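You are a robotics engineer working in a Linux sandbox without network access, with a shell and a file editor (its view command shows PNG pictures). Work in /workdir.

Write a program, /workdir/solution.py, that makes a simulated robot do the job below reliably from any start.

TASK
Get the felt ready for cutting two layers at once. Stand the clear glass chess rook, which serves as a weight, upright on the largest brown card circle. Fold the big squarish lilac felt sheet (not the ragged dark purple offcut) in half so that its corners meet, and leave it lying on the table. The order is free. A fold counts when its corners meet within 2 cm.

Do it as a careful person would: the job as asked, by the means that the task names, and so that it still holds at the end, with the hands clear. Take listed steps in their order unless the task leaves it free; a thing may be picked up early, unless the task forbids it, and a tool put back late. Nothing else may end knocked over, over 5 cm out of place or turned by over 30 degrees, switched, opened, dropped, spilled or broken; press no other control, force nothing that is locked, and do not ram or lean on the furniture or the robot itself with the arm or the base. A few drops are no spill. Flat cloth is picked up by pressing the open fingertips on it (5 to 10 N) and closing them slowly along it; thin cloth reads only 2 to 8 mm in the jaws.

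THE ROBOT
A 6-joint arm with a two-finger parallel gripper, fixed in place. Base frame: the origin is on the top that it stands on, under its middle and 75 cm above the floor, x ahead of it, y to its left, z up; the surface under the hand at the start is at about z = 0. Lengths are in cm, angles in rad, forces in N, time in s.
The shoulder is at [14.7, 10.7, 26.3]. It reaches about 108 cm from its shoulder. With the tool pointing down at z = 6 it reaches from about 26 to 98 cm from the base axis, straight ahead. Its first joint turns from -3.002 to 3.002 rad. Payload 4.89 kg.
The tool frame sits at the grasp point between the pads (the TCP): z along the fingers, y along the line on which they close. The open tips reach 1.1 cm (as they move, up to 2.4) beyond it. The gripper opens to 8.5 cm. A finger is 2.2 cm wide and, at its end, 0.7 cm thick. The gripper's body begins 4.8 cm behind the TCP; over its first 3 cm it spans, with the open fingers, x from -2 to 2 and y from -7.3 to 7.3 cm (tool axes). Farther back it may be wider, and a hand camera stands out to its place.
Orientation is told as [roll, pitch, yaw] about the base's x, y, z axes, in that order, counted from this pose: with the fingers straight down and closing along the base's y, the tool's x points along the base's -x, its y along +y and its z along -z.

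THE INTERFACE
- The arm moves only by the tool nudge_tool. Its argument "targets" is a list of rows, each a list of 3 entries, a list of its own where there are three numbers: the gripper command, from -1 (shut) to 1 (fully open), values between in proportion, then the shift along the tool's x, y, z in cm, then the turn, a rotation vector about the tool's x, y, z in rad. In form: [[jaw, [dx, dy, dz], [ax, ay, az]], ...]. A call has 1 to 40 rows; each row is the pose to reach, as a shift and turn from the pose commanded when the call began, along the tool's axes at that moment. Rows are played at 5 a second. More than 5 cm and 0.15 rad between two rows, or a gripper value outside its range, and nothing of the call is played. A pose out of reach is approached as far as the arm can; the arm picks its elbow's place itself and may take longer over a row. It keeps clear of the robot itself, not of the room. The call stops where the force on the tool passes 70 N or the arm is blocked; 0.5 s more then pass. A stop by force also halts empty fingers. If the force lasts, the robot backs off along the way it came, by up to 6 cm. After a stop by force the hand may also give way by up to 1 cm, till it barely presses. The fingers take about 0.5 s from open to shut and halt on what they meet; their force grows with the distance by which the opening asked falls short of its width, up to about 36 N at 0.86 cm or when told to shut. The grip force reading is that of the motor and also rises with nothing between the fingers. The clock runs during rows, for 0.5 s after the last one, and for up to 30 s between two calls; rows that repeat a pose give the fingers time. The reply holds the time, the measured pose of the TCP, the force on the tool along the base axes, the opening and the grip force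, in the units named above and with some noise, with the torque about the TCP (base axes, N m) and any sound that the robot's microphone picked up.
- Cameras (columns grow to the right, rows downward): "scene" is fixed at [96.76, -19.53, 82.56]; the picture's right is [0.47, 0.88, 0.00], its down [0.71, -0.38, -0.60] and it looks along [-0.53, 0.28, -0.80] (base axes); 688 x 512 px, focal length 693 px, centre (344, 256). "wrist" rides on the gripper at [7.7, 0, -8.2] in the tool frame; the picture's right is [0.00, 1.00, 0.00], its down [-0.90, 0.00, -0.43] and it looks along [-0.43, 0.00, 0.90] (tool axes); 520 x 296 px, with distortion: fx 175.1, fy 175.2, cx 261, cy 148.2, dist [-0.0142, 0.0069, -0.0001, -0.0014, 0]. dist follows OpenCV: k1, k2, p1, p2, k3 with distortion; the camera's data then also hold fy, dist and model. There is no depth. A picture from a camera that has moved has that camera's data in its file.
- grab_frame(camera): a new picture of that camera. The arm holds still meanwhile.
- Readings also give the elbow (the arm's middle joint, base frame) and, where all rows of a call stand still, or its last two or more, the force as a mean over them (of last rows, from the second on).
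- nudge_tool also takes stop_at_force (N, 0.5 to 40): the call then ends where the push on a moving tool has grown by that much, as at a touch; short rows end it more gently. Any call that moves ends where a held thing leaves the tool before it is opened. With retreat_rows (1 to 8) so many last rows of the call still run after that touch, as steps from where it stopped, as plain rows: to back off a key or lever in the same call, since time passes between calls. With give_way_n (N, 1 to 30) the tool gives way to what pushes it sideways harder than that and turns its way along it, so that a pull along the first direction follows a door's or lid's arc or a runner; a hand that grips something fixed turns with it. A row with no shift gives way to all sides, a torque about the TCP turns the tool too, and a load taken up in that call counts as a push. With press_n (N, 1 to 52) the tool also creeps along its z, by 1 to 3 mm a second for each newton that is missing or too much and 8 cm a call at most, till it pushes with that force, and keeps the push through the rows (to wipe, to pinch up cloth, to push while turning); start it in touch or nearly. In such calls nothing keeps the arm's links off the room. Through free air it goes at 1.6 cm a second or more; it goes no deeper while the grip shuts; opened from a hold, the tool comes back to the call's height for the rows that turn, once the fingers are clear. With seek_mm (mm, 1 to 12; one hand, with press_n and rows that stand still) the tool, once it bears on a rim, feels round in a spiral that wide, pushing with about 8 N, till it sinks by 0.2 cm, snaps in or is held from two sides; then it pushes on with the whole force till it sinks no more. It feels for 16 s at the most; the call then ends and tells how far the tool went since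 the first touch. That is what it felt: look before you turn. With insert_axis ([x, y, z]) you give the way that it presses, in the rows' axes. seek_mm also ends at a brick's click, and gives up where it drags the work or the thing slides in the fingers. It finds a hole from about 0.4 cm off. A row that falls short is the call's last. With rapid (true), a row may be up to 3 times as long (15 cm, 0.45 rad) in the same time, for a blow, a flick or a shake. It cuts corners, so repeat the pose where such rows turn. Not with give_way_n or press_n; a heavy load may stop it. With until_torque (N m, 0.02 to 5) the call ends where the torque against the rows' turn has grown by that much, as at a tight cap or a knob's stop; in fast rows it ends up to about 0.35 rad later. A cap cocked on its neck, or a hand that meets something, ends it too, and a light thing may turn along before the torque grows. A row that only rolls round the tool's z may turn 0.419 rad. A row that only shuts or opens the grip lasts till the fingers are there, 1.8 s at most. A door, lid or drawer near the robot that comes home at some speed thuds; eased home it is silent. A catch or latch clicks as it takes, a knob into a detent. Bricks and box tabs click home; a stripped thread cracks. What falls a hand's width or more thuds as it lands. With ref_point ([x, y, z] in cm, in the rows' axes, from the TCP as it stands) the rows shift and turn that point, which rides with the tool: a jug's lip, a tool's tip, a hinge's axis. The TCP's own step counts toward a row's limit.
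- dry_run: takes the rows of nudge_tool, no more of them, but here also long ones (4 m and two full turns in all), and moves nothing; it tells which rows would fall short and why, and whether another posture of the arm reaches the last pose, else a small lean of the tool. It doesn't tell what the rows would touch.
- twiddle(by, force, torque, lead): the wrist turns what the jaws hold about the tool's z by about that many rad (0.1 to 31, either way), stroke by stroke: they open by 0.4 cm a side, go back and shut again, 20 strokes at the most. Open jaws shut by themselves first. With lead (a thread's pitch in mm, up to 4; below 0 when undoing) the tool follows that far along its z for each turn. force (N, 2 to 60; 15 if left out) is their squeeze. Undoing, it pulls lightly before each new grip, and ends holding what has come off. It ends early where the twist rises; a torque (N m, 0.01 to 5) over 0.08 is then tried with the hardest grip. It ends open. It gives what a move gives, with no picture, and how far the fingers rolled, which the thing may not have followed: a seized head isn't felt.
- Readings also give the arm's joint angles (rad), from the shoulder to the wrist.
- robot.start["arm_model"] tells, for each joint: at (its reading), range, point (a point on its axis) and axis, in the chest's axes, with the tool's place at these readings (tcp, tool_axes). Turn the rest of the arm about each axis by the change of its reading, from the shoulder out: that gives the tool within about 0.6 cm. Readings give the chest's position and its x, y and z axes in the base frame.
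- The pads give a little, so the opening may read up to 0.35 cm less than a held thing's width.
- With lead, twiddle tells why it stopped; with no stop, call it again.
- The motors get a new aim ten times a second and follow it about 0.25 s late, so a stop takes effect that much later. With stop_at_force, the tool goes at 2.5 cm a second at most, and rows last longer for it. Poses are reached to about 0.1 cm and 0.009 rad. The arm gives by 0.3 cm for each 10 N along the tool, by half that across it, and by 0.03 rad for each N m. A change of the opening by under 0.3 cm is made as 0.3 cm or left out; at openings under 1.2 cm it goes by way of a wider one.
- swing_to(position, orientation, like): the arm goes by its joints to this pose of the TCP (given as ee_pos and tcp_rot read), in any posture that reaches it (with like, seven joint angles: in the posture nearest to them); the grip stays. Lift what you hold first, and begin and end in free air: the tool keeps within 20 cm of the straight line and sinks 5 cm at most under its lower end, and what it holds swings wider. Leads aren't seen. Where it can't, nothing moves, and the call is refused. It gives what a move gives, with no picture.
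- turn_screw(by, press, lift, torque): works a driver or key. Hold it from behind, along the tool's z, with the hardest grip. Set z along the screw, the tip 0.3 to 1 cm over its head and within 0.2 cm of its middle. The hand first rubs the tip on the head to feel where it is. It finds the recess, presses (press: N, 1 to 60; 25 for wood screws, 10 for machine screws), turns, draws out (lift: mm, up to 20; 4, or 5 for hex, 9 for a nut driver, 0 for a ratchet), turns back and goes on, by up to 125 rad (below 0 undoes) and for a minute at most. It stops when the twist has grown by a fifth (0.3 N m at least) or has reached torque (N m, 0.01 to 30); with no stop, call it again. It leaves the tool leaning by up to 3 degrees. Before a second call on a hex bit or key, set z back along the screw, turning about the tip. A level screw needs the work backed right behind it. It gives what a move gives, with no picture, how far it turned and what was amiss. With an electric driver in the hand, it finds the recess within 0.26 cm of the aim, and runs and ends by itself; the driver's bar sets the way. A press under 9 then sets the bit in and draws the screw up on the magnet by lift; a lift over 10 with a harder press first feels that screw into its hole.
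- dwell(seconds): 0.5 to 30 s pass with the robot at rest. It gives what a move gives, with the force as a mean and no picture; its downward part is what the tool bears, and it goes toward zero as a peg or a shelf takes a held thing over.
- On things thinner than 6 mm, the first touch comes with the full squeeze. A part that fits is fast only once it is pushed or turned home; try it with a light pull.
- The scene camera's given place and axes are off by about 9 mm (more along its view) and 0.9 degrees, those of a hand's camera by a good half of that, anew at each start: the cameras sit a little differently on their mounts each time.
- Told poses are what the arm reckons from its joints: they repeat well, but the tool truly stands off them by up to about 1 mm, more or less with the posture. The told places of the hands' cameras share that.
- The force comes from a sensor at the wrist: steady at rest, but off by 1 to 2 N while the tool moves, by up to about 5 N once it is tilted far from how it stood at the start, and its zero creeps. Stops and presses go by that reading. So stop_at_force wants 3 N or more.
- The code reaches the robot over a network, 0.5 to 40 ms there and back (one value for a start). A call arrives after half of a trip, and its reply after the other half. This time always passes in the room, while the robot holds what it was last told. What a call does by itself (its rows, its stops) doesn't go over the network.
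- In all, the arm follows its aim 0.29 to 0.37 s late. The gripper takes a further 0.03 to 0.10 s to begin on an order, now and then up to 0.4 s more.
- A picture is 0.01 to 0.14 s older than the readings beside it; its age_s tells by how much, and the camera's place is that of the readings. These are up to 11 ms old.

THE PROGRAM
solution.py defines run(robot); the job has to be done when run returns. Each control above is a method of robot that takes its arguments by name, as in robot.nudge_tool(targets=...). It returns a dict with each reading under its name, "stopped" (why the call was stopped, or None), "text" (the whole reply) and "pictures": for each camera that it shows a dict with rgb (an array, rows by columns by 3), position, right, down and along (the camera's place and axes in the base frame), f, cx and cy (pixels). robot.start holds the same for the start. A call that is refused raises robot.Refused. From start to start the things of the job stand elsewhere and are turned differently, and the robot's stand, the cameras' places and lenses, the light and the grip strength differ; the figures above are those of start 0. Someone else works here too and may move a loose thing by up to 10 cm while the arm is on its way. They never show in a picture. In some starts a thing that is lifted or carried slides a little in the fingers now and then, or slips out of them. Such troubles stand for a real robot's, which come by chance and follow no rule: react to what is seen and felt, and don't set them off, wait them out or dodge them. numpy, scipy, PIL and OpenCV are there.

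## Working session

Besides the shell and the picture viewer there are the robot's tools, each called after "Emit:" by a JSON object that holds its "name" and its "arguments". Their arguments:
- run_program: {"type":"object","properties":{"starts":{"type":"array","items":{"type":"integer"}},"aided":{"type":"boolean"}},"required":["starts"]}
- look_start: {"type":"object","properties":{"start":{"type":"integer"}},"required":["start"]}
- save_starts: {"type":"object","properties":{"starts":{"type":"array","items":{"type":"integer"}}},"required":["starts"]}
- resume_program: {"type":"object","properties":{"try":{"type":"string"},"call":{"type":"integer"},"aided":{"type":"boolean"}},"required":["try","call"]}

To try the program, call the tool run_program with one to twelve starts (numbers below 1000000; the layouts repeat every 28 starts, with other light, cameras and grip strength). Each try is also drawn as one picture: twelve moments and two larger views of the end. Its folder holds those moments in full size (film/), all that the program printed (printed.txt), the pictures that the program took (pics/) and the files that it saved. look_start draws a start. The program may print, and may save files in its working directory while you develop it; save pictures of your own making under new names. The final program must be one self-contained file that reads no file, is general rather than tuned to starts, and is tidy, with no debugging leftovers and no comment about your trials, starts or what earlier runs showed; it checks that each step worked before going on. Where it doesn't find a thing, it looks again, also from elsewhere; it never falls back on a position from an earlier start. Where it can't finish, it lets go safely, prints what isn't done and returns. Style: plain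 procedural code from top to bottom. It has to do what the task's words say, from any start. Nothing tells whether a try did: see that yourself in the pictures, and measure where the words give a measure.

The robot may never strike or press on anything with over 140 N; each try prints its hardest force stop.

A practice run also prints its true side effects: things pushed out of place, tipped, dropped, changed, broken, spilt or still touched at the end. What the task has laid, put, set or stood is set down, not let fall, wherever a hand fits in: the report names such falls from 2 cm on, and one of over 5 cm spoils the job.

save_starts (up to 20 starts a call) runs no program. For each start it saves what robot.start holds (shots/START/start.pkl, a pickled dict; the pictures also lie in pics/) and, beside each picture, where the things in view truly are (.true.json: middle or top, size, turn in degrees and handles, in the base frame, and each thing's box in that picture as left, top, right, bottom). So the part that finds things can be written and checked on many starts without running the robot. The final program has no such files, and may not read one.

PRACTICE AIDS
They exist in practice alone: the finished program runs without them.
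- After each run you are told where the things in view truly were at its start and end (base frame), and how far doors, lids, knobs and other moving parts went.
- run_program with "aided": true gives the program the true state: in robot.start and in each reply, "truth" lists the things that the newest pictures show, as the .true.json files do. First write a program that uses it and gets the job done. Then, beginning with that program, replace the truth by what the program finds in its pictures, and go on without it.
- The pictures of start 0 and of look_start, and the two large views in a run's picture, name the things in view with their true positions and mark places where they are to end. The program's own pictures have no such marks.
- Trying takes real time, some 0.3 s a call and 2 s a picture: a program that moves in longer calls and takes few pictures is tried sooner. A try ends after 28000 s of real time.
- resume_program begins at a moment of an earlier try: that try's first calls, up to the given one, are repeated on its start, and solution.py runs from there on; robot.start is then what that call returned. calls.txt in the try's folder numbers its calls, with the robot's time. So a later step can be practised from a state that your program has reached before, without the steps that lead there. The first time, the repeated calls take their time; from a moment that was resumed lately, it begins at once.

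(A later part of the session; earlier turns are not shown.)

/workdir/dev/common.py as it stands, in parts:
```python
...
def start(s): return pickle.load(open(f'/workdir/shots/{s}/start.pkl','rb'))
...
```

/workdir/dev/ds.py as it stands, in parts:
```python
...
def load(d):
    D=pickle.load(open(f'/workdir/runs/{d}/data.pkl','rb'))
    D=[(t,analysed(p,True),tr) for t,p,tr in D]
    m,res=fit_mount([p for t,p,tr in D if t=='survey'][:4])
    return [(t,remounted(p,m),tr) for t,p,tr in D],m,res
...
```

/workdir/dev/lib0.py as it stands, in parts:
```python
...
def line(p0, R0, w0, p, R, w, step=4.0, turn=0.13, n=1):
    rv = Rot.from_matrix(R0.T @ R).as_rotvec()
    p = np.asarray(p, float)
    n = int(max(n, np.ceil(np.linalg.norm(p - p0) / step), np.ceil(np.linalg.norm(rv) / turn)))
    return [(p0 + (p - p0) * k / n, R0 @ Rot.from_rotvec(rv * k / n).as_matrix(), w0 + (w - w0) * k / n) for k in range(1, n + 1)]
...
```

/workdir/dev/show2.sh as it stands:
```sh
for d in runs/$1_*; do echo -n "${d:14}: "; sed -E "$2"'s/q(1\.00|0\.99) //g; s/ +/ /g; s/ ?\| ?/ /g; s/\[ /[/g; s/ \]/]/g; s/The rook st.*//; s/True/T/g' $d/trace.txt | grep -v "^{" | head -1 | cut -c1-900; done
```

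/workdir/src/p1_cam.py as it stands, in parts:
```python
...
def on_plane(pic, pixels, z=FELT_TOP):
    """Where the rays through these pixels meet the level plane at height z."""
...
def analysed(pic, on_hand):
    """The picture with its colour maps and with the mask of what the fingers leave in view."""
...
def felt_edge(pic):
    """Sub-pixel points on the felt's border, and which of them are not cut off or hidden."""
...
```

Emit:
{"name": "run_program", "arguments": {"starts": [27,9,11,13], "aided": true}}

```text
start 27: the program ran to its end; ended at 228 s after 152 calls; force stops 0; side effects: none; picture: runs/032_start27/film.png
truly, at the start (base frame, cm): glass chess rook middle [72.2, 3.7, 2.6], turned -15.0 degrees; large card circle middle [40.0, 0.0, 0.0], its own corners [[34.3, -5.7, 0.0], [45.7, -5.7, 0.0], [45.7, 5.7, 0.0], [34.3, 5.7, 0.0]], 100% lying open; lilac felt sheet middle [67.1, 1.0, 0.1], its own corners [[56.0, -8.5, 0.1], [77.6, -10.7, 0.2], [80.3, 10.1, 0.1], [53.8, 9.5, 0.1]], 100% lying open; craft table top [41.0, -30.8, 0.0], turned 0.0 degrees
truly, at the end (base frame, cm): glass chess rook middle [40.2, -0.1, 2.5], turned -21.0 degrees; large card circle middle [40.0, 0.0, 0.0], its own corners [[34.3, -5.7, 0.0], [45.7, -5.7, 0.0], [45.7, 5.7, 0.0], [34.3, 5.7, 0.0]], 100% lying open; lilac felt sheet middle [62.3, 2.7, 0.9], its own corners [[55.2, -5.4, 0.1], [54.5, -6.4, 0.9], [58.4, 13.3, 0.6], [57.7, 12.6, 0.1]], 52% lying open; craft table top [41.0, -30.8, 0.0], turned 0.0 degrees; pencil pot middle [46.5, -16.0, 4.5], turned 0.0 degrees; framed magnet board middle [32.0, -24.5, 6.4], turned 0.0 degrees; thread spool middle [57.7, -16.3, 2.4], turned 0.0 degrees; thread spool middle [55.5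, -20.7, 2.4], turned 0.0 degrees; thread spool middle [62.7, -16.3, 2.4], turned 0.0 degrees; brass pattern weight middle [38.1, -29.0, 0.5], turned 14.0 degrees; thread spool middle [60.5, -20.7, 2.4], turned 0.0 degrees; wooden spool tray middle [61.0, -18.5, 1.1], turned 2.0 degrees; thread spool middle [65.5, -20.7, 2.4], turned 0.0 degrees; pincushion middle [21.6, -31.1, 1.7], turned 0.0 degrees

start 9: the program ran to its end; ended at 446 s after 288 calls; force stops 0; side effects: none; picture: runs/032_start9/film.png
truly, at the start (base frame, cm): glass chess rook middle [56.0, 4.7, 2.6], turned -135.0 degrees; large card circle middle [40.0, 0.0, 0.0], its own corners [[34.3, -5.7, 0.0], [45.7, -5.7, 0.0], [45.7, 5.7, 0.0], [34.3, 5.7, 0.0]], 100% lying open; lilac felt sheet middle [67.0, 1.0, 0.1], its own corners [[55.9, -8.5, 0.1], [77.5, -10.9, 0.2], [80.2, 10.0, 0.1], [53.7, 9.5, 0.1]], 100% lying open; craft table top [41.0, -30.8, 0.0], turned 0.0 degrees
truly, at the end (base frame, cm): glass chess rook middle [39.8, -0.1, 2.5], turned -135.0 degrees; large card circle middle [40.0, 0.0, 0.0], its own corners [[34.3, -5.7, 0.0], [45.7, -5.7, 0.0], [45.7, 5.7, 0.0], [34.3, 5.7, 0.0]], 100% lying open; lilac felt sheet middle [75.4, -1.5, 0.9], its own corners [[67.5, -8.6, 0.1], [65.8, -9.0, 1.1], [72.9, 9.7, 0.3], [72.6, 8.8, 0.1]], 52% lying open; craft table top [41.0, -30.8, 0.0], turned 0.0 degrees; pencil pot middle [46.5, -16.0, 4.5], turned 0.0 degrees; framed magnet board middle [32.0, -24.5, 6.4], turned 0.0 degrees; thread spool middle [57.7, -16.3, 2.4], turned 0.0 degrees; thread spool middle [55.5, -20.7, 2.4], turned 0.0 degrees; thread spool middle [62.7, -16.3, 2.4], turned 0.0 degrees; brass pattern weight middle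 [38.1, -29.0, 0.5], turned 14.0 degrees; thread spool middle [60.5, -20.7, 2.4], turned 0.0 degrees; wooden spool tray middle [61.0, -18.5, 1.1], turned 2.0 degrees; thread spool middle [65.5, -20.7, 2.4], turned 0.0 degrees

start 11: the program ran to its end; ended at 95 s after 68 calls; force stops 0; side effects: none; picture: runs/032_start11/film.png
truly, at the start (base frame, cm): glass chess rook middle [75.3, -2.8, 2.6], turned 33.0 degrees; large card circle middle [40.0, 0.0, 0.0], its own corners [[34.3, -5.7, 0.0], [45.7, -5.7, 0.0], [45.7, 5.7, 0.0], [34.3, 5.7, 0.0]], 100% lying open; lilac felt sheet middle [67.0, 1.2, 0.1], its own corners [[55.9, -8.2, 0.1], [77.5, -10.6, 0.2], [80.3, 10.2, 0.1], [53.8, 9.8, 0.1]], 100% lying open; craft table top [41.0, -30.8, 0.0], turned 0.0 degrees; thread spool middle [55.5, -20.7, 2.4], turned 0.0 degrees; thread spool middle [60.5, -20.7, 2.4], turned 0.0 degrees; pencil pot middle [46.5, -16.0, 4.5], turned 0.0 degrees; thread spool middle [57.7, -16.3, 2.4], turned 0.0 degrees; thread spool middle [65.5, -20.7, 2.4], turned 0.0 degrees; thread spool middle [62.7, -16.3, 2.4], turned 0.0 degrees; wooden spool tray middle [61.0, -18.5, 1.1], turned 2.0 degrees; wooden stuffing stick middle [54.7, -41.5, 0.9], turned -18.0 degrees; button middle [71.3, -28.3, 0.9], turned 30.0 degrees; button middle [71.3, -30.7, 0.9], turned 60.0 degrees; button dish middle [72.0, -29.5, 1.2], turned 0.0 degrees; brass pattern weight middle [38.1, -29.0, 0.5], turned 14.0 degrees
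truly, at the end (base frame, cm): glass chess rook middle [39.8, 0.1, 2.5], turned 26.0 degrees; large card circle middle [40.0, 0.0, 0.0], its own corners [[34.3, -5.7, 0.0], [45.7, -5.7, 0.0], [45.7, 5.7, 0.0], [34.3, 5.7, 0.0]], 100% lying open; lilac felt sheet middle [74.0, 3.1, 0.1], its own corners [[61.3, -4.0, 0.1], [82.0, -10.6, 0.2], [88.8, 9.3, 0.1], [62.8, 14.1, 0.1]], 100% lying open; craft table top [41.0, -30.8, 0.0], turned 0.0 degrees; pencil pot middle [46.5, -16.0, 4.5], turned 0.0 degrees; framed magnet board middle [32.0, -24.5, 6.4], turned 0.0 degrees; thread spool middle [57.7, -16.3, 2.4], turned 0.0 degrees; thread spool middle [55.5, -20.7, 2.4], turned 0.0 degrees; thread spool middle [62.7, -16.3, 2.4], turned 0.0 degrees; brass pattern weight middle [38.1, -29.0, 0.5], turned 14.0 degrees; thread spool middle [60.5, -20.7, 2.4], turned 0.0 degrees; wooden spool tray middle [61.0, -18.5, 1.1], turned 2.0 degrees; thread spool middle [65.5, -20.7, 2.4], turned 0.0 degrees; pincushion middle [21.6, -31.1, 1.7], turned 0.0 degrees
truly, parts that move: needle bar slides from 0 (shut) to 28 (open) mm: 0 at the start, 0 to 0 on the way, 0 at the end; presser foot slides from 0 (shut) to 9 (open) mm: 0 at the start, 0 to 0 on the way, 0 at the end

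start 13: the program ran to its end; ended at 137 s after 97 calls; force stops 0; side effects: none; picture: runs/032_start13/film.png
truly, at the start (base frame, cm): glass chess rook middle [71.4, 8.2, 2.6], turned 51.0 degrees; large card circle middle [40.0, 0.0, 0.0], its own corners [[34.3, -5.7, 0.0], [45.7, -5.7, 0.0], [45.7, 5.7, 0.0], [34.3, 5.7, 0.0]], 100% lying open; lilac felt sheet middle [67.0, 1.0, 0.1], its own corners [[56.0, -8.5, 0.1], [77.6, -10.7, 0.2], [80.1, 10.2, 0.1], [53.6, 9.5, 0.1]], 100% lying open; craft table top [41.0, -30.8, 0.0], turned 0.0 degrees; pencil pot middle [46.5, -16.0, 4.5], turned 0.0 degrees; thread spool middle [55.5, -20.7, 2.4], turned 0.0 degrees; framed magnet board middle [32.0, -24.5, 6.4], turned 0.0 degrees; brass pattern weight middle [38.1, -29.0, 0.5], turned 14.0 degrees; thread spool middle [60.5, -20.7, 2.4], turned 0.0 degrees; thread spool middle [57.7, -16.3, 2.4], turned 0.0 degrees; wooden stuffing stick middle [54.7, -41.5, 0.9], turned -18.0 degrees; wooden spool tray middle [61.0, -18.5, 1.1], turned 2.0 degrees; thread spool middle [62.7, -16.3, 2.4], turned 0.0 degrees; thread spool middle [65.5, -20.7, 2.4], turned 0.0 degrees; small card circle middle [51.1, -45.4, 0.3], its own corners [[49.7, -46.8, 0.3], [52.5, -46.8, 0.3], [52.5, -44.1, 0.3], [49.7, -44.1, 0.3]], 100% lying open; medium card circle middle [45.7, -49.5, 0.3], its own corners [[43.5, -51.7, 0.3], [47.8, -51.7, 0.3], [47.8, -47.3, 0.3], [43.5, -47.3, 0.3]], 100% lying open
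truly, at the end (base frame, cm): glass chess rook middle [40.0, 0.0, 2.5], turned 51.0 degrees; large card circle middle [40.0, 0.0, 0.0], its own corners [[34.3, -5.7, 0.0], [45.7, -5.7, 0.0], [45.7, 5.7, 0.0], [34.3, 5.7, 0.0]], 100% lying open; lilac felt sheet middle [67.9, 0.9, 1.3], its own corners [[64.5, -9.3, 0.1], [64.5, -10.6, 0.2], [60.7, 9.6, 0.2], [59.9, 8.3, 0.1]], 51% lying open; craft table top [41.0, -30.8, 0.0], turned 0.0 degrees; pencil pot middle [46.5, -16.0, 4.5], turned 0.0 degrees; framed magnet board middle [32.0, -24.5, 6.4], turned 0.0 degrees; thread spool middle [57.7, -16.3, 2.4], turned 0.0 degrees; thread spool middle [55.5, -20.7, 2.4], turned 0.0 degrees; thread spool middle [62.7, -16.3, 2.4], turned 0.0 degrees; brass pattern weight middle [38.1, -29.0, 0.5], turned 14.0 degrees; thread spool middle [60.5, -20.7, 2.4], turned 0.0 degrees; wooden spool tray middle [61.0, -18.5, 1.1], turned 2.0 degrees; thread spool middle [65.5, -20.7, 2.4], turned 0.0 degrees; pincushion middle [21.6, -31.1, 1.7], turned 0.0 degrees
```

```bash
cd /workdir; bash dev/show2.sh 032 's/.*SHEET MOVED//;'
```

```text
11:  turn False R0.37@40.0,-0.0 oncard T 
13:  turn False UNREACHED UNREACHED pinch 0.28 p near [64.4 -0.6 0.1] far [88.1 3.8 0.2] op 0.28 e near [62.2 -0.5 0.1] far [66.9 0.1 5.] op 0.28 turn T [1.16 4.] st [-2. -0.85] [1.88 1.08] st [0.25 0.2] [1.36 1.64] R0.51@39.8,0.0 oncard T 
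27:  turn False UNREACHED UNREACHED pinch 0.27 p near [65.2 0.5 0.1] far [89.2 -0.6 0.2] op 0.27 e near [55.1 4. 0.1] far [67.6 -0.1 7.] op 0.27 turn T [21.95 26.07] pinch 0.41 p near [56.6 3.5 0.1] far [79.6 -3.3 0.2] op 0.41 e near [56.4 3.6 0.1] far [59.1 2.8 5.5] op 0.37 turn T [2.44 0.64] st [0.1 0.95] q0.97 [2.13 0.34] st [0.07 1.05] [1.94 0.65] st [0.25 1.1] [1.94 0.72] st [0.4 1.2] [1.43 2.11] st [-0.4 -0.35] [1.58 1.19] R0.50@39.9,-0.1 oncard T 
9:  turn False UNREACHED UNREACHED pinch 0.28 p near [65.9 1.7 0.1] far [89.9 0.9 0.2] op 0.28 e near [60. 3.8 0.1] far [68.4 1.3 5.6] op 0.28 turn T q0.97 [22.1 22.27] UNREACHED pinch 0.44 p near [61.8 3.1 0.1] far [85.3 -1.6 0.2] op 0.44 e near [60.3 4. 0.1] far [64.8 2.4 4.9] op 0.44 turn T [21.99 23.18] UNREACHED STOP pinch [82.34, -4.12, 2.79] stopped in row 11: the held thing left the tool; the command pinch 0.36 p near [62.6 4.2 0.1] far [84.6 -5. 0.6] op 0.36 e near [61.8 4.9 0.1] far [66.6 1.7 3.7] op 0.36 turn T q0.96 [17.31 16.1] UNREACHED pinch 0.32 p near [63.2 4.4 0.1] far [84.2 -7. 0.2] op 0.32 e near [63.2 4.5 0.1] far [66.8 3.4 4.1] op 0.32 turn T [6.05 3.75] st [3. -0.55] [4.48 2.84] st [3. 0.05] [3.52 2.22] st [3. 0.37] [3.07 1.79] st [3. 0.35] [2.67 1.4] st [3. 0.27] [2.44 1.27] st [3. -0.05] [2.3 1.15] st [3. 0.2] [2.41 1.1] st [3. 0.15] [1.35 1.89] st [-0.5 -0.1] [2.12
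```

```bash
cd /workdir && cat > dev/wo.py <<'E'
import pickle,glob,sys
exec(''.join(open(f).read() for f in sorted(glob.glob('/workdir/src/p*.py'))))
D=[p for t,p in pickle.load(open('runs/032_start11/looks.pkl','rb')) if 'whole_outline' in t]
ims=[]
for p in [D[1],D[3],D[5]]:
    a=analysed(p,True); e=felt_edge(a); im=np.ascontiguousarray(np.asarray(p['rgb'])[...,::-1])
    if e is None: print(None)
    else:
        print(e[1].mean())
        for q,v in zip(*e): im[int(q[1]),int(q[0])]=(0,255,0) if v else (0,0,255)
    ims.append(cv2.resize(im[40:260,130:390],None,fx=2,fy=2))
cv2.imwrite('dev/a.png',np.hstack(ims))
E
python dev/wo.py
```

```text
None
0.5100671140939598
None
```

View /workdir/dev/a.png

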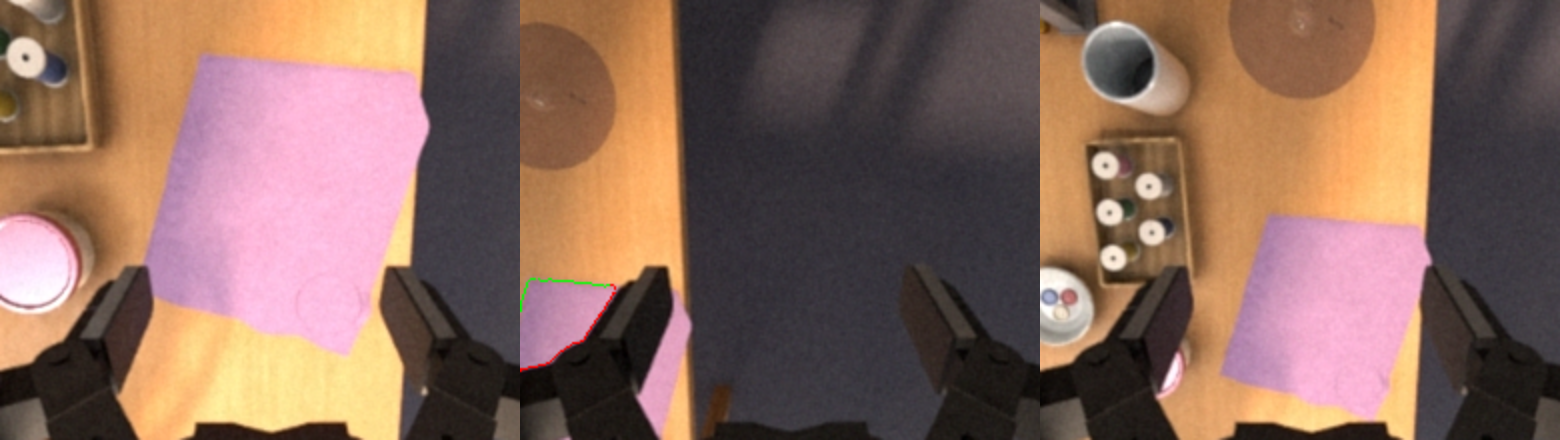

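```bash
cd /workdir && cat > dev/col.py <<'E'
import pickle,glob,sys,os
exec(''.join(open(f).read() for f in sorted(glob.glob('/workdir/src/p*.py'))))
def cands(pic):
    lilac = (pic["purple"] > 0.3) & (pic["cool"] > -0.25) & (pic["smooth"].max(-1) > 30)
    lilac = ndimage.binary_opening(lilac).astype(np.uint8)
    for contour in cv2.findContours(lilac, cv2.RETR_EXTERNAL, cv2.CHAIN_APPROX_NONE)[0]:
        if len(contour) < 80: continue
        inside = cv2.drawContours(np.zeros_like(lilac), [contour], 0, 1, -1) > 0
        shape = on_plane(pic, contour[:, 0].astype(float)).astype(np.float32); area=cv2.contourArea(shape)
        if 60<area<900: yield [*shape.mean(0),area,area/cv2.contourArea(cv2.convexHull(shape)),np.median(pic["purple"][inside]), np.median(pic["cool"][inside]),np.percentile(pic['purple'][ndimage.binary_erosion(inside,iterations=1)],5),np.median(pic['smooth'][inside][:,0])]
R=[]
for f in sorted(glob.glob('shots/*/start.pkl')):
    for n,p in pickle.load(open(f,'rb'))['pictures'].items(): R+=[(f.split('/')[1],n,c) for c in cands(analysed(p,n=='wrist'))]
for f in sorted(glob.glob('runs/*/looks.pkl')):
    D=pickle.load(open(f,'rb'))
    for t,p in [d for d in D if 'measure' not in d[0] and 'close' not in d[0]][:14]: R+=[(f.split('/')[1],'look',c) for c in cands(analysed(p,True))]
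pickle.dump(R,open('dev/col.pkl','wb'))
im=np.full((600,900,3),255,np.uint8); P=lambda c,p:(int(300+c*1000),int(800-p*800))
for v in np.arange(-.3,.6,.1): cv2.line(im,P(v,0),P(v,1),(220,)*3); cv2.putText(im,'%.1f'%v,P(v,.26),0,.4,(0,0,0))
for v in np.arange(.3,1,.1): cv2.line(im,P(-.3,v),P(.6,v),(220,)*3); cv2.putText(im,'%.1f'%v,P(-.3,v),0,.4,(0,0,0))
cv2.line(im,P(-.3,.66),P(.1,.26),(0,0,0))
for s,n,c in R:
    felt=c[0]>48 and -8<c[1]<16
    cv2.circle(im,P(c[5],c[4]),3,((255,0,0) if n=='look' else (255,180,0)) if felt else (0,0,255) if c[3]>0.75 else (0,180,0),-1 if c[2]>200 else 1)
cv2.imwrite('dev/a.png',im)
for s,n,c in R:
    felt=c[0]>48 and -8<c[1]<16
    if (not felt and c[3]>0.8 and c[2]>130 and c[4]<0.7) or (felt and c[4]+c[5]<0.4): print(s,n,np.round(c,2).tolist())
E
python dev/col.py | head -40
```

```text
10 scene [24.57, -57.7, 205.43, 0.96, 0.35, -0.21, 0.33, 168.72]
101 scene [17.07, -65.14, 348.45, 0.83, 0.39, -0.19, 0.37, 190.93]
103 scene [21.82, -59.11, 364.6, 0.85, 0.37, -0.23, 0.36, 225.82]
105 scene [18.64, -59.62, 357.9, 0.91, 0.36, -0.16, 0.35, 190.43]
109 wrist [28.56, -62.73, 186.23, 0.87, 0.35, -0.21, 0.33, 226.65]
11 scene [23.02, -62.92, 342.03, 0.88, 0.37, -0.2, 0.35, 158.47]
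11 wrist [64.03, 0.46, 383.4, 0.95, 0.51, -0.14, 0.49, 205.73]
112 scene [25.04, -61.01, 238.33, 0.92, 0.37, -0.14, 0.36, 189.47]
113 wrist [26.39, -64.3, 231.41, 0.88, 0.39, -0.19, 0.37, 157.33]
119 scene [17.67, -61.62, 395.96, 0.85, 0.36, -0.16, 0.35, 170.98]
12 scene [19.9, -66.5, 395.48, 0.82, 0.37, -0.17, 0.35, 174.09]
13 scene [21.55, -65.09, 416.03, 0.91, 0.36, -0.08, 0.35, 206.16]
14 scene [14.08, -64.14, 401.99, 0.89, 0.36, -0.13, 0.35, 218.98]
15 wrist [28.87, -63.13, 175.12, 0.86, 0.38, -0.17, 0.37, 185.93]
17 scene [18.85, -60.41, 333.22, 0.82, 0.33, -0.17, 0.32, 216.88]
18 scene [17.26, -61.41, 213.75, 0.95, 0.34, -0.22, 0.33, 208.82]
19 scene [23.56, -59.25, 351.61, 0.86, 0.33, -0.15, 0.31, 220.18]
19 wrist [28.5, -60.32, 144.58, 0.96, 0.33, -0.15, 0.32, 220.38]
21 scene [23.31, -55.16, 279.14, 0.9, 0.35, -0.05, 0.34, 175.44]
27 scene [26.69, -61.79, 303.04, 0.84, 0.36, -0.24, 0.35, 224.57]
3 scene [17.85, -66.15, 378.71, 0.88, 0.33, -0.17, 0.32, 198.32]
4 scene [21.11, -64.0, 360.33, 0.82, 0.35, -0.18, 0.34, 196.9]
4 wrist [25.52, -62.06, 274.66, 0.88, 0.36, -0.23, 0.35, 220.67]
7 scene [16.0, -63.56, 407.39, 0.9, 0.36, -0.16, 0.35, 194.82]
8 scene [23.21, -58.87, 369.91, 0.83, 0.36, -0.07, 0.35, 161.06]
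032_start11 look [66.65, 1.24, 435.57, 0.97, 0.5, -0.12, 0.44, 227.92]
032_start11 look [66.66, 1.23, 434.78, 0.97, 0.51, -0.13, 0.46, 223.5]
032_start11 look [63.7, 0.55, 341.52, 0.87, 0.51, -0.12, 0.46, 213.95]
032_start11 look [67.35, 3.07, 409.06, 0.95, 0.51, -0.16, 0.48, 233.58]
032_start11 look [70.16, 0.93, 321.64, 0.93, 0.51, -0.15, 0.48, 196.7]
032_start11 look [70.58, 0.83, 300.94, 0.93, 0.52, -0.13, 0.46, 203.98]
032_start11 look [63.87, 0.97, 350.75, 0.88, 0.51, -0.14, 0.48, 211.15]
032_start11 look [66.74, 1.14, 477.97, 0.97, 0.51, -0.14, 0.49, 210.64]
032_start11 look [75.67, 2.28, 438.14, 0.92, 0.51, -0.16, 0.48, 206.71]
032_start11 look [73.59, 3.22, 483.62, 0.96, 0.48, -0.13, 0.44, 252.84]
032_start11 look [73.73, 3.17, 477.17, 0.95, 0.49, -0.14, 0.45, 252.13]
032_start11 look [66.94, -1.14, 97.87, 0.95, 0.51, -0.12, 0.47, 185.66]
032_start11 look [73.68, 3.18, 480.51, 0.95, 0.5, -0.16, 0.48, 239.04]
```

View /workdir/dev/a.png

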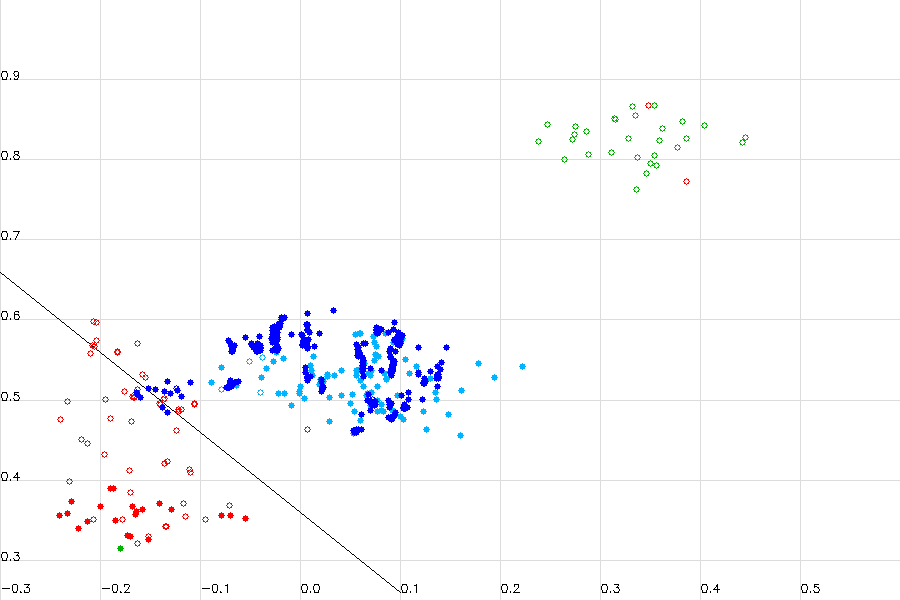

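```bash
cd /workdir && wc -l src/p*.py && cat src/p0_head.py src/p1_cam.py
```

```text
   34 src/p0_head.py
  315 src/p1_cam.py
   99 src/p2_fold.py
   69 src/p3_arm.py
  130 src/p4_rook.py
  214 src/p5_do.py
  861 total
"""Stand the glass rook on the large card circle, then fold the lilac felt in half.

Lengths are in cm, angles in rad; the table top is the plane z = 0 of the base frame.
"""
from itertools import permutations, product
from operator import itemgetter

import cv2
import numpy as np
from scipy import ndimage
from scipy.optimize import least_squares
from scipy.spatial import cKDTree
from scipy.spatial.transform import Rotation

UP = np.array([0.0, 0.0, 1.0])
FINGERS_DOWN = np.diag([-1.0, 1.0, -1.0])
FULL_OPEN = 8.5
SHUT_TIPS = 2.4        # how far the shut fingers reach beyond the TCP
HALF_FINGER = 1.1
CLEAR_HEIGHT = 12.5    # of the TCP, for moves across the work

# Foot, stem and crown of the rook as spheroids:
# place along its axis, radius, half height, and weight in a match.
ROOK_PARTS = ((-1.65, 1.38, 0.85, 0.32), (0.1, 0.65, 0.7, 0.23), (1.8, 1.02, 0.65, 0.45))
CROWN = ROOK_PARTS[-1][0]
ROOK_MIDDLE = 2.55     # height of its middle when it stands
LYING_MIDDLE = 1.35    # and when it lies on its side
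ROOK_SCORE = 0.24      # least score of a match that counts as the rook
ROOK_OPENING = 5.5

FELT_TOP = 0.15
PLEAT = 0.5            # by which a pinch shortens an edge and draws its middle in
HUMP = 3.6             # usual height of the rounded fold
FOLD_LIMIT = 2.0       # allowed gap between corners


# ---------------------------------------------------------------- geometry and cameras

def unit(vectors):
    return vectors / np.maximum(np.linalg.norm(vectors, axis=-1, keepdims=True), 1e-9)


def heading(angle):
    return np.stack([np.cos(angle), np.sin(angle)], -1)


def bearing(vector):
    return float(np.arctan2(vector[1], vector[0]))


def turned(points, angle):
    """Points of the plane, turned about the origin."""
    x, y = np.moveaxis(np.asarray(points, float), -1, 0)
    return np.stack([x * np.cos(angle) - y * np.sin(angle),
                     x * np.sin(angle) + y * np.cos(angle)], -1)


def at_height(points, z):
    points = np.asarray(points, float)[..., :2]
    return np.concatenate([points, np.broadcast_to(z, points.shape[:-1])[..., None]], -1)


def grid(centre, reach, step):
    offsets = np.arange(-reach, reach + step / 2, step)
    return np.stack(np.meshgrid(offsets, offsets, indexing="ij"), -1) + centre[:2]


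def area_of(polygon):
    return cv2.contourArea(polygon.astype(np.float32))


def distorted(pic, x, y):
    if pic.get("dist") is None:
        return x, y
    k1, k2, p1, p2, k3 = pic["dist"]
    r2 = x * x + y * y
    gain = 1 + r2 * (k1 + r2 * (k2 + r2 * k3))
    return (x * gain + 2 * p1 * x * y + p2 * (r2 + 2 * x * x),
            y * gain + 2 * p2 * x * y + p1 * (r2 + 2 * y * y))


def camera_axes(pic):
    return np.array([pic["right"], pic["down"], pic["along"]], float)


def project(pic, points):
    """Pixels (column, row) of points in the base frame."""
    local = (points - pic["position"]) @ camera_axes(pic).T
    depth = np.maximum(local[..., 2], 0.5)
    x, y = distorted(pic, local[..., 0] / depth, local[..., 1] / depth)
    return np.stack([pic["cx"] + pic["f"] * x, pic["cy"] + pic.get("fy", pic["f"]) * y], -1)


def on_plane(pic, pixels, z=FELT_TOP):
    """Where the rays through these pixels meet the level plane at height z."""
    seen_x = (pixels[..., 0] - pic["cx"]) / pic["f"]
    seen_y = (pixels[..., 1] - pic["cy"]) / pic.get("fy", pic["f"])
    x, y = seen_x, seen_y
    for _ in range(4):
        bent_x, bent_y = distorted(pic, x, y)
        x, y = x + seen_x - bent_x, y + seen_y - bent_y
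    rays = np.stack([x, y, np.ones_like(x)], -1) @ camera_axes(pic)
    length = (z - pic["position"][2]) / np.minimum(rays[..., 2:], -0.02)
    return pic["position"][:2] + rays[..., :2] * length


def remounted(pic, mount):
    """The picture with its camera shifted by mount[:3] and turned by mount[3:], in its own axes."""
    axes = camera_axes(pic)
    right, down, along = Rotation.from_rotvec(mount[3:]).as_matrix().T @ axes
    return dict(pic, position=pic["position"] + mount[:3] @ axes,
                right=right, down=down, along=along)


def sample(image, pixels):
    return ndimage.map_coordinates(image, [pixels[..., 1], pixels[..., 0]], order=1, mode="nearest")


def analysed(pic, on_hand):
    """The picture with its colour maps and with the mask of what the fingers leave in view."""
    rgb = cv2.GaussianBlur(np.asarray(pic["rgb"], np.float32), (0, 0), 0.8)
    red, green, blue = np.moveaxis(np.log(rgb + 4), -1, 0)
    clear = np.zeros(red.shape, bool)
    clear[3:-3, 3:-3] = True
    if on_hand:
        fingers = (rgb.max(-1) < 85) & (red + blue - 2 * green < 0.3)
        fingers[:int(0.56 * len(fingers))] = False
        fingers = ndimage.binary_opening(fingers, iterations=2)
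        clear &= ~ndimage.binary_dilation(fingers, iterations=7)
    # "purple" hardly depends on brightness or on a warm or cold light: wood reads about -0.1,
    # brown card 0.05, the lilac felt 0.55 and dark purple felt 0.85.
    return dict(pic, position=np.asarray(pic["position"], float), smooth=rgb,
                purple=red + blue - 2 * green, cool=blue - red, clear=clear.astype(np.float32))


# ---------------------------------------------------------------- the flat felt

def felt_border(pic):
    """The pixels round the largest lilac patch that is big enough to be the sheet, or None."""
    lilac = (pic["purple"] > 0.3) & (pic["cool"] > -0.25) & (pic["smooth"].max(-1) > 30)
    lilac = ndimage.binary_opening(lilac).astype(np.uint8)
    best, best_area = None, 60.0
    for contour in cv2.findContours(lilac, cv2.RETR_EXTERNAL, cv2.CHAIN_APPROX_NONE)[0]:
        if len(contour) < 80:
            continue
        inside = cv2.drawContours(np.zeros_like(lilac), [contour], 0, 1, -1) > 0
        purple, cool = np.median(pic["purple"][inside]), np.median(pic["cool"][inside])
        border = contour[:, 0].astype(float)
        shape = on_plane(pic, border).astype(np.float32)
        area = cv2.contourArea(shape)
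        compact = area > 0.75 * cv2.contourArea(cv2.convexHull(shape))
        if compact and purple < 0.7 and purple + cool > 0.36 and best_area < area < 900:
            best, best_area = border, area
    return best


def felt_edge(pic):
    """Sub-pixel points on the felt's border, and which of them are not cut off or hidden."""
    border = felt_border(pic)
    if border is None:
        return None
    border = ndimage.gaussian_filter1d(border, 1.0, axis=0, mode="wrap")
    along = ndimage.gaussian_filter1d(border, 2.0, axis=0, order=1, mode="wrap")
    outward = turned(unit(along), np.pi / 2)
    steps = np.linspace(-3, 3, 13)
    across = border[:, None] + outward[:, None] * steps[:, None]
    tint = sample(np.asarray(pic["rgb"], np.float32) @ np.float32([1, -2, 1]), across)
    inner, outer = tint[:, :2].mean(1, keepdims=True), tint[:, -2:].mean(1, keepdims=True)
    share = np.clip((tint - outer) / np.maximum(inner - outer, 1), 0, 1).mean(1)
    edge = border + outward * ((share - 0.5) * 6.5)[:, None]
    return edge, (sample(pic["clear"], border) > 0.99) & ((inner - outer)[:, 0] > 12)


def felt_middle(pics):
    """The middle of the felt in the picture that shows the most of it, or None."""
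    shapes = [on_plane(pic, border).astype(np.float32) for pic in pics
              if (border := felt_border(pic)) is not None]
    if not shapes:
        return None
    moments = cv2.moments(max(shapes, key=cv2.contourArea))
    return np.array([moments["m10"], moments["m01"]]) / moments["m00"]


def off_curve(points, curve):
    """Distances of points from a finely sampled closed curve, and its nearest samples."""
    nearest = cKDTree(curve).query(points)[1]
    normals = turned(unit(np.roll(curve, -2, 0) - np.roll(curve, 2, 0)), -np.pi / 2)
    return np.sum((points - curve[nearest]) * normals[nearest], -1), nearest


def fit_mount(pics):
    """The correction of the hand camera's mount that makes its views of the flat felt agree,
    and the typical distance that is left between them."""
    views = [(pic, *edge) for pic in pics if (edge := felt_edge(pic)) is not None]
    expected = np.array([0.4, 0.4, 0.4, 0.008, 0.008, 0.008])
    mount = np.zeros(6)
    if len(views) < 3:
        return mount, np.inf

    def gaps(mount):
        curves = [on_plane(remounted(pic, mount), edge) for pic, edge, _ in views]
        found = []
        for i, j in permutations(range(len(views)), 2):
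            gap, nearest = off_curve(curves[i][views[i][2]][::5], curves[j])
            found.append(gap * views[j][2][nearest])
        return np.concatenate(found)

    for tolerance in (0.5, 0.12):
        mount = least_squares(lambda m: np.r_[0.2 * m / expected, tolerance * np.tanh(gaps(m) / tolerance)],
                              mount, x_scale=expected, max_nfev=15).x
    return mount, np.percentile(np.abs(gaps(mount)), 80)


def flat_outline(pic):
    """The outline of the felt, counter-clockwise in even steps; None unless all of it is in view."""
    edge = felt_edge(pic)
    if edge is None or edge[1].mean() < 0.97:
        return None
    curve = on_plane(pic, edge[0])
    if cv2.contourArea(curve.astype(np.float32), True) < 0:
        curve = curve[::-1]
    curve = np.vstack([curve, curve[:1]])
    run = np.r_[0, np.cumsum(np.linalg.norm(np.diff(curve, axis=0), axis=1))]
    even = np.arange(0, run[-1] - 0.05, 0.1)
    return np.stack([np.interp(even, run, curve[:, k]) for k in (0, 1)], -1)


def sheet_corners(outline):
    """The corners that span the largest quadrilateral, counter-clockwise. Blur rounds them off,
    so each is taken where the stretches of outline before and after it would cross."""
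    tree = cKDTree(outline)
    picks = np.sort(tree.query(cv2.boxPoints(cv2.minAreaRect(outline.astype(np.float32))))[1])
    for k in list(range(4)) * 2:
        diagonal = outline[picks[(k + 1) % 4]] - outline[picks[k - 1]]
        picks[k] = np.argmax(outline @ turned(diagonal, -np.pi / 2))
    corners = outline[picks]
    for k in list(range(4)) * 2:
        stretches = outline[(tree.query(corners[k])[1] + np.outer([-1, 1], range(6, 24))) % len(outline)]
        normals = np.array([np.linalg.svd(part - part.mean(0))[2][1] for part in stretches])
        if abs(np.linalg.det(normals)) > 0.4:
            corners[k] = np.linalg.solve(normals, np.sum(normals * stretches.mean(1), 1))
    return corners


# ---------------------------------------------------------------- the card circle

def find_card(pic):
    """Centre and radius of the largest brown disc in view, or None."""
    step = 0.25
    aim = on_plane(pic, np.array([pic["cx"], pic["cy"]]), 0.0)
    places = grid(aim, 50, step)
    pixels = project(pic, at_height(places, 0.0))
    purple, cool = (ndimage.gaussian_filter(sample(pic[name], pixels), 1.0)
                    for name in ("purple", "cool"))
    warm = (cool < -0.38) & (sample(pic["clear"], pixels) > 0.5)
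    if not warm.any():
        return None
    discs = []
    for margin in (0.06, 0.09, 0.12):
        brown = warm & (purple > np.median(purple[warm]) + margin) & (purple < 0.25)
        depth = ndimage.distance_transform_edt(ndimage.binary_fill_holes(brown)) * step
        peaks = (depth > 3.0) & (depth == ndimage.maximum_filter(depth, 25))
        discs += [fit_disc(pic, centre, radius) for centre, radius in zip(places[peaks], depth[peaks])]
    return max((disc for disc in discs if disc), key=lambda disc: disc[1], default=None)


def fit_disc(pic, centre, radius):
    """Refine a guessed disc on its dark-to-light rim; None if the rim is not a circle."""
    spokes = heading(np.linspace(0, 2 * np.pi, 90, endpoint=False))
    green = np.log(pic["smooth"][..., 1] + 4)
    for reach in (2.5, 2.0, 1.2, 0.6):
        radii = radius + np.arange(-reach, reach, 0.05)
        pixels = project(pic, at_height(centre + spokes[:, None] * radii[:, None], 0.0))
        rise = ndimage.gaussian_filter1d(sample(green, pixels), 3, axis=1, order=1)
        rise *= (sample(pic["clear"], pixels) > 0.99) & (sample(pic["cool"], pixels) < -0.3)
        rim = (centre + spokes * radii[rise.argmax(1), None])[rise.max(1) > 0.006]
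        if len(rim) < 30:
            return None
        fit = least_squares(lambda c: np.linalg.norm(rim - c[:2], axis=1) - c[2],
                            [*centre, radius], loss="cauchy", f_scale=0.2)
        centre, radius = fit.x[:2], fit.x[2]
    return (centre, radius) if np.sum(np.abs(fit.fun) < 0.25) > 0.55 * len(spokes) else None


# ---------------------------------------------------------------- the glass rook

def line_maps(pic):
    """Four maps: the strength (0 to 1) of thin lines and edges, that times the cosine and the sine
    of twice their normal's angle, and where the colour is not that of felt, card or table.
    Faint lines count nearly as much as bold ones, since glass shows only faintly."""
    image = np.log(pic["smooth"] + 10)
    image -= cv2.GaussianBlur(image, (0, 0), 3.0)
    down, right = np.gradient(image, axis=(0, 1))
    xx, yy, xy = (cv2.GaussianBlur(values.sum(-1), (0, 0), 0.8)
                  for values in (right * right, down * down, right * down))
    bare = (pic["purple"] > 0.25) & (pic["cool"] < 0.3) | (pic["cool"] < -0.3)
    grain = np.percentile((xx + yy)[bare], 35) if bare.any() else 1.0
    lines = np.dstack([xx + yy, xx - yy, 2 * xy]) / (xx + yy + 6 * grain + 1e-9)[..., None]
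    return (np.dstack([lines, ~bare]) * pic["clear"][..., None]).astype(np.float32)


def rook_match(pic, maps, middles, axis):
    """How well a rook with this axis at each of these places explains the lines of the picture,
    and how much of it would be in view. Lines round its parts speak for it; lines that all run one
    way, lines beside it and foreign colours speak against it."""
    ring = heading(np.linspace(0, 2 * np.pi, 20, endpoint=False))
    score = seen = 0.0
    for offset, radius, half, weight in ROOK_PARTS:
        centres = (middles + axis * offset)[:, None]
        sight = unit(centres - pic["position"])
        side = unit(np.cross(sight, pic["down"]))
        outward = side * ring[:, :1] + np.cross(sight, side) * ring[:, 1:]
        spoke = radius ** 2 * outward + (half ** 2 - radius ** 2) * (outward @ axis)[..., None] * axis
        rim = centres + spoke / np.sqrt(np.sum(spoke * outward, -1, keepdims=True))
        pixels = project(pic, rim).astype(np.float32)
        away = project(pic, rim + radius * outward).astype(np.float32) - pixels
        *band, beside = (cv2.remap(maps, pixels + share * away, None, cv2.INTER_LINEAR)
                         for share in (-0.3, 0.0, 0.3, 0.8))
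        busy, cos2, sin2, _ = np.moveaxis(sum(band) / 3, -1, 0)
        x, y = np.moveaxis(unit(away), -1, 0)
        around = cos2 * (x * x - y * y) + sin2 * 2 * x * y
        score += weight * (np.mean(busy + 1.2 * (around - beside[..., 0]), 1)
                           - 0.7 * np.hypot(cos2.mean(1), sin2.mean(1))
                           - 0.8 * band[0][..., 3].mean(1) ** 2)
        seen += weight * cv2.remap(pic["clear"], pixels, None, cv2.INTER_LINEAR).mean(1)
    return score, seen


def rook_matches(pics, near, reach, lying=False):
    """The three best matches (score, middle, axis from foot to crown) within reach of a place."""
    maps = [line_maps(pic) for pic in pics]

    def scored(places, angles):
        middles = at_height(places.reshape(-1, 2), LYING_MIDDLE if lying else ROOK_MIDDLE)
        matches = []
        for axis in at_height(heading(angles), -0.1) if lying else [UP]:
            score, seen = np.sum([rook_match(*view, middles, axis) for view in zip(pics, maps)], 0)
            score /= np.maximum(seen, 0.7 * len(pics))
            matches += [(value, middle, axis) for value, middle in zip(score, middles)]
        return matches

    rough = scored(grid(near, reach, 0.6 if lying else 0.4), np.arange(14) * np.pi / 7)
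    found = []
    while rough and len(found) < 3:
        _, middle, axis = max(rough, key=itemgetter(0))
        fine = scored(grid(middle, 0.5, 0.0625), bearing(axis) + np.linspace(-0.24, 0.24, 7))
        found.append(max(fine, key=itemgetter(0)))
        rough = [match for match in rough if np.abs(match[1] - middle).max() > 3.0]
    return sorted(found, key=itemgetter(0), reverse=True)
```

```bash
cd /workdir && cat src/p2_fold.py src/p3_arm.py
```

```text
# ---------------------------------------------------------------- the folded felt

def sheet_model(outline):
    """The flat sheet: its corners and a map of the signed distance from its outline.

    The corners are ordered so that 1 is to go onto 0 and 2 onto 3. That brings together the two
    opposite sides that are most alike in length, the one farther from the robot on top."""
    corners = sheet_corners(outline)
    sides = np.linalg.norm(np.roll(corners, -1, 0) - corners, axis=1)
    if abs(sides[0] - sides[2]) < abs(sides[1] - sides[3]):
        corners = np.roll(corners, 1, 0)
    if np.linalg.norm(corners[1] + corners[2]) < np.linalg.norm(corners[0] + corners[3]):
        corners = np.roll(corners, 2, 0)
    places = grid(corners.mean(0), 30, 0.15)
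    return {"corners": corners, "area": area_of(outline), "origin": places[0, 0], "step": 0.15,
            "distance": off_curve(places, outline)[0].T}


def outside_sheet(sheet, points):
    return sample(sheet["distance"], (points - sheet["origin"]) / sheet["step"])


def slid_corners(sheet, slide):
    """Where the corners would lie if the sheet were still flat, but shifted and turned by slide."""
    pivot = sheet["corners"][[0, 3]].mean(0)
    return pivot + slide[:2] + turned(sheet["corners"] - pivot, slide[2])


def outside_fold(sheet, shape, feet, leans):
    """How far lines of sight (foot + height * lean) pass outside of the folded sheet.

    shape: the lower layer's slide (3), the upper layer's two corners (3 each), the height of the
    rounded fold at both ends (2), how straight the upper layer climbs to it there (2), and how far
    the middle of the pinched edge is drawn in. Also gives each line's distance from that edge."""
    flat, spread = sheet["corners"], slid_corners(sheet, shape[:3])
    tips, humps, straight = shape[3:9].reshape(2, 3), shape[9:11], shape[11:13]
    lower = outside_sheet(sheet, flat[0] + turned(feet + FELT_TOP * leans - spread[0], -shape[2]))

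    back = spread[1:3] - tips[:, :2]
    crest = tips[:, :2] + back / 2 - 0.85 * humps[:, None] * unit(back)
    climb = np.linalg.norm(crest - tips[:, :2], axis=1)
    edge = tips[1, :2] - tips[0, :2]
    z = np.ones(len(feet))
    for _ in range(5):
        spots = feet + z[:, None] * leans - tips[0, :2]
        share, inward = spots @ edge / (edge @ edge), spots @ turned(unit(edge), -np.pi / 2)
        blend = np.clip(np.stack([1 - share, share], -1), 0, 1)
        part = np.clip(inward / (blend @ climb), 0, 1) * np.pi / 2
        lift = blend @ (humps - tips[:, 2]) * np.sin(part) ** (2 - np.minimum(blend @ straight, 1.2))
        z = blend @ tips[:, 2] + lift
    flat_edge = flat[2] - flat[1]
    inward = np.sign(inward) * np.hypot(inward, lift) - shape[13] * 2 * blend.min(1)
    share = 0.5 + (share - 0.5) * np.interp(
        inward, [0, 9], [1, np.linalg.norm(edge) / np.linalg.norm(flat_edge)])
    upper = outside_sheet(sheet, flat[1] + np.outer(share, flat_edge)
                          + np.outer(inward, turned(unit(flat_edge), np.pi / 2)))

    away, radius = turned(unit(crest[1] - crest[0]), -np.pi / 2), blend @ humps / 2
    beyond = (feet + radius[:, None] * leans - crest[0]) @ away / np.hypot(1, leans @ away) - radius
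    return np.maximum(np.minimum(lower, upper), beyond), inward


def fit_fold(sheet, pics, slide, doubt):
    """Fit both layers to the outlines in these pictures, given the lower layer's last known slide
    and how far off that may be. Gives the shape and the share of the outline that it explains."""
    edges = [(pic, edge[0][edge[1]][::2]) for pic in pics if (edge := felt_edge(pic)) is not None]
    if len(edges) < 2:
        return None, 0.0
    feet = np.vstack([on_plane(pic, pixels, 0.0) for pic, pixels in edges])
    leans = np.vstack([on_plane(pic, pixels, 1.0) for pic, pixels in edges]) - feet
    width = np.linalg.norm(sheet["corners"][2] - sheet["corners"][1])
    usual = [HUMP, HUMP, 0.5, 0.5, PLEAT]

    def misfit(shape, tolerance, weights):
        spread, tips = slid_corners(sheet, shape[:3]), shape[3:9].reshape(2, 3)
        diagonals = np.linalg.norm(spread[[2, 1]] - tips[:, :2], axis=1)
        unusual = np.r_[(shape[:3] - slide) * [1, 1, 15] / doubt,
                        (np.linalg.norm(tips[1] - tips[0]) - width + PLEAT) / 0.3,
                        (diagonals[0] - diagonals[1]) / 0.5, (tips[:, 2] - 0.3) / 0.25,
                        (shape[9:] - usual) / [0.8, 0.8, 0.4, 0.4, 0.1]]
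        gaps = outside_fold(sheet, shape, feet, leans)[0]
        return np.r_[0.15 * unusual, weights * tolerance * np.arctan(gaps / tolerance)]

    def refined(shape, tolerance, weights=1.0):
        return least_squares(misfit, shape, args=(tolerance, weights), max_nfev=25)

    spread = slid_corners(sheet, slide)
    near, far = spread[[0, 3]].mean(0), spread[1:3].mean(0)
    fits = []
    for short, skew in product((-2.0, 1.0, 4.0, 8.0), (-0.07, 0.07)):
        way = turned(unit(far - near), skew)
        tips = spread[1:3] - np.outer((2 * spread[1:3] - near - far) @ way - short, way)
        fits.append(refined(np.r_[slide, at_height(tips, 0.4).ravel(), usual], 0.6))
    shape = min(fits, key=lambda fit: fit.cost).x
    weights = np.interp(outside_fold(sheet, shape, feet, leans)[1], [3, 9], [1.0, 0.15])
    shape = refined(shape, 0.2, weights).x
    return shape, np.mean(np.abs(outside_fold(sheet, shape, feet, leans)[0]) * weights < 0.25)


# ---------------------------------------------------------------- moving and looking

def orientation(yaw=0.0, pitch=0.0):
    """Tool axes; at yaw 0 a positive pitch points the fingers back toward the robot."""
    return Rotation.from_euler("xyz", [0.0, pitch, yaw]).as_matrix() @ FINGERS_DOWN


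def tool_pose(arm):
    reading = arm["reading"]
    axes = Rotation.from_euler("xyz", reading["tcp_rot"]).as_matrix() @ FINGERS_DOWN
    return np.array(reading["ee_pos"], float), axes


def has_reached(arm, place, axes):
    now, frame = tool_pose(arm)
    return np.linalg.norm(now - place) < 0.6 and Rotation.from_matrix(frame.T @ axes).magnitude() < 0.06


def follow(arm, stations, step=4.0, hold=0, **options):
    """Move through stations (place, axes, opening), step cm a row; False if stopped on the way."""
    poses = [(*tool_pose(arm), arm["opening"])]
    for next_place, next_axes, next_opening in stations:
        place, axes, opening = poses[-1]
        shift, widen = next_place - place, next_opening - opening
        turn = Rotation.from_matrix(axes.T @ next_axes).as_rotvec()
        count = np.ceil(max(np.linalg.norm(shift) / step, abs(widen) / step,
                            np.linalg.norm(turn) / min(0.1 * step, 0.13), 1))
        poses += [(place + share * shift, axes @ Rotation.from_rotvec(share * turn).as_matrix(),
                   opening + share * widen) for share in np.arange(1, count + 1) / count]
    poses += poses[-1:] * hold
    for first in range(1, len(poses), 40):
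        batch = poses[first:first + 40]
        origin, frame = tool_pose(arm)
        rows = [[float(np.clip(2 * opening / FULL_OPEN - 1, -1, 1)),
                 (frame.T @ (place - origin)).tolist(),
                 Rotation.from_matrix(frame.T @ axes).as_rotvec().tolist()]
                for place, axes, opening in batch]
        arm["reading"] = arm["robot"].nudge_tool(targets=rows, **options)
        arm["opening"] = batch[-1][2]
        if arm["reading"]["stopped"]:
            return False
    return True


def move(arm, place=None, axes=None, opening=None, **options):
    """Move straight to one pose; what is left out stays as it is."""
    now = (*tool_pose(arm), arm["opening"])
    station = [old if new is None else new for new, old in zip((place, axes, opening), now)]
    return follow(arm, [station], **options)


def rise(arm, height, step=2.0):
    place = tool_pose(arm)[0]
    return place[2] > height - 0.3 or move(arm, at_height(place, height), step=step)


def look(arm):
    """A new picture of the hand camera, with the mount's correction applied."""
    pic = arm["robot"].grab_frame(camera="wrist")["pictures"]["wrist"]
    return remounted(analysed(pic, True), arm["mount"])


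def look_from(arm, place, height, yaw=0.0, pitch=0.0):
    """Take the open hand to a pose, going up first, and take a picture there."""
    rise(arm, min(height, CLEAR_HEIGHT))
    move(arm, at_height(place, height), orientation(yaw, pitch), FULL_OPEN, hold=1)
    return look(arm)
```

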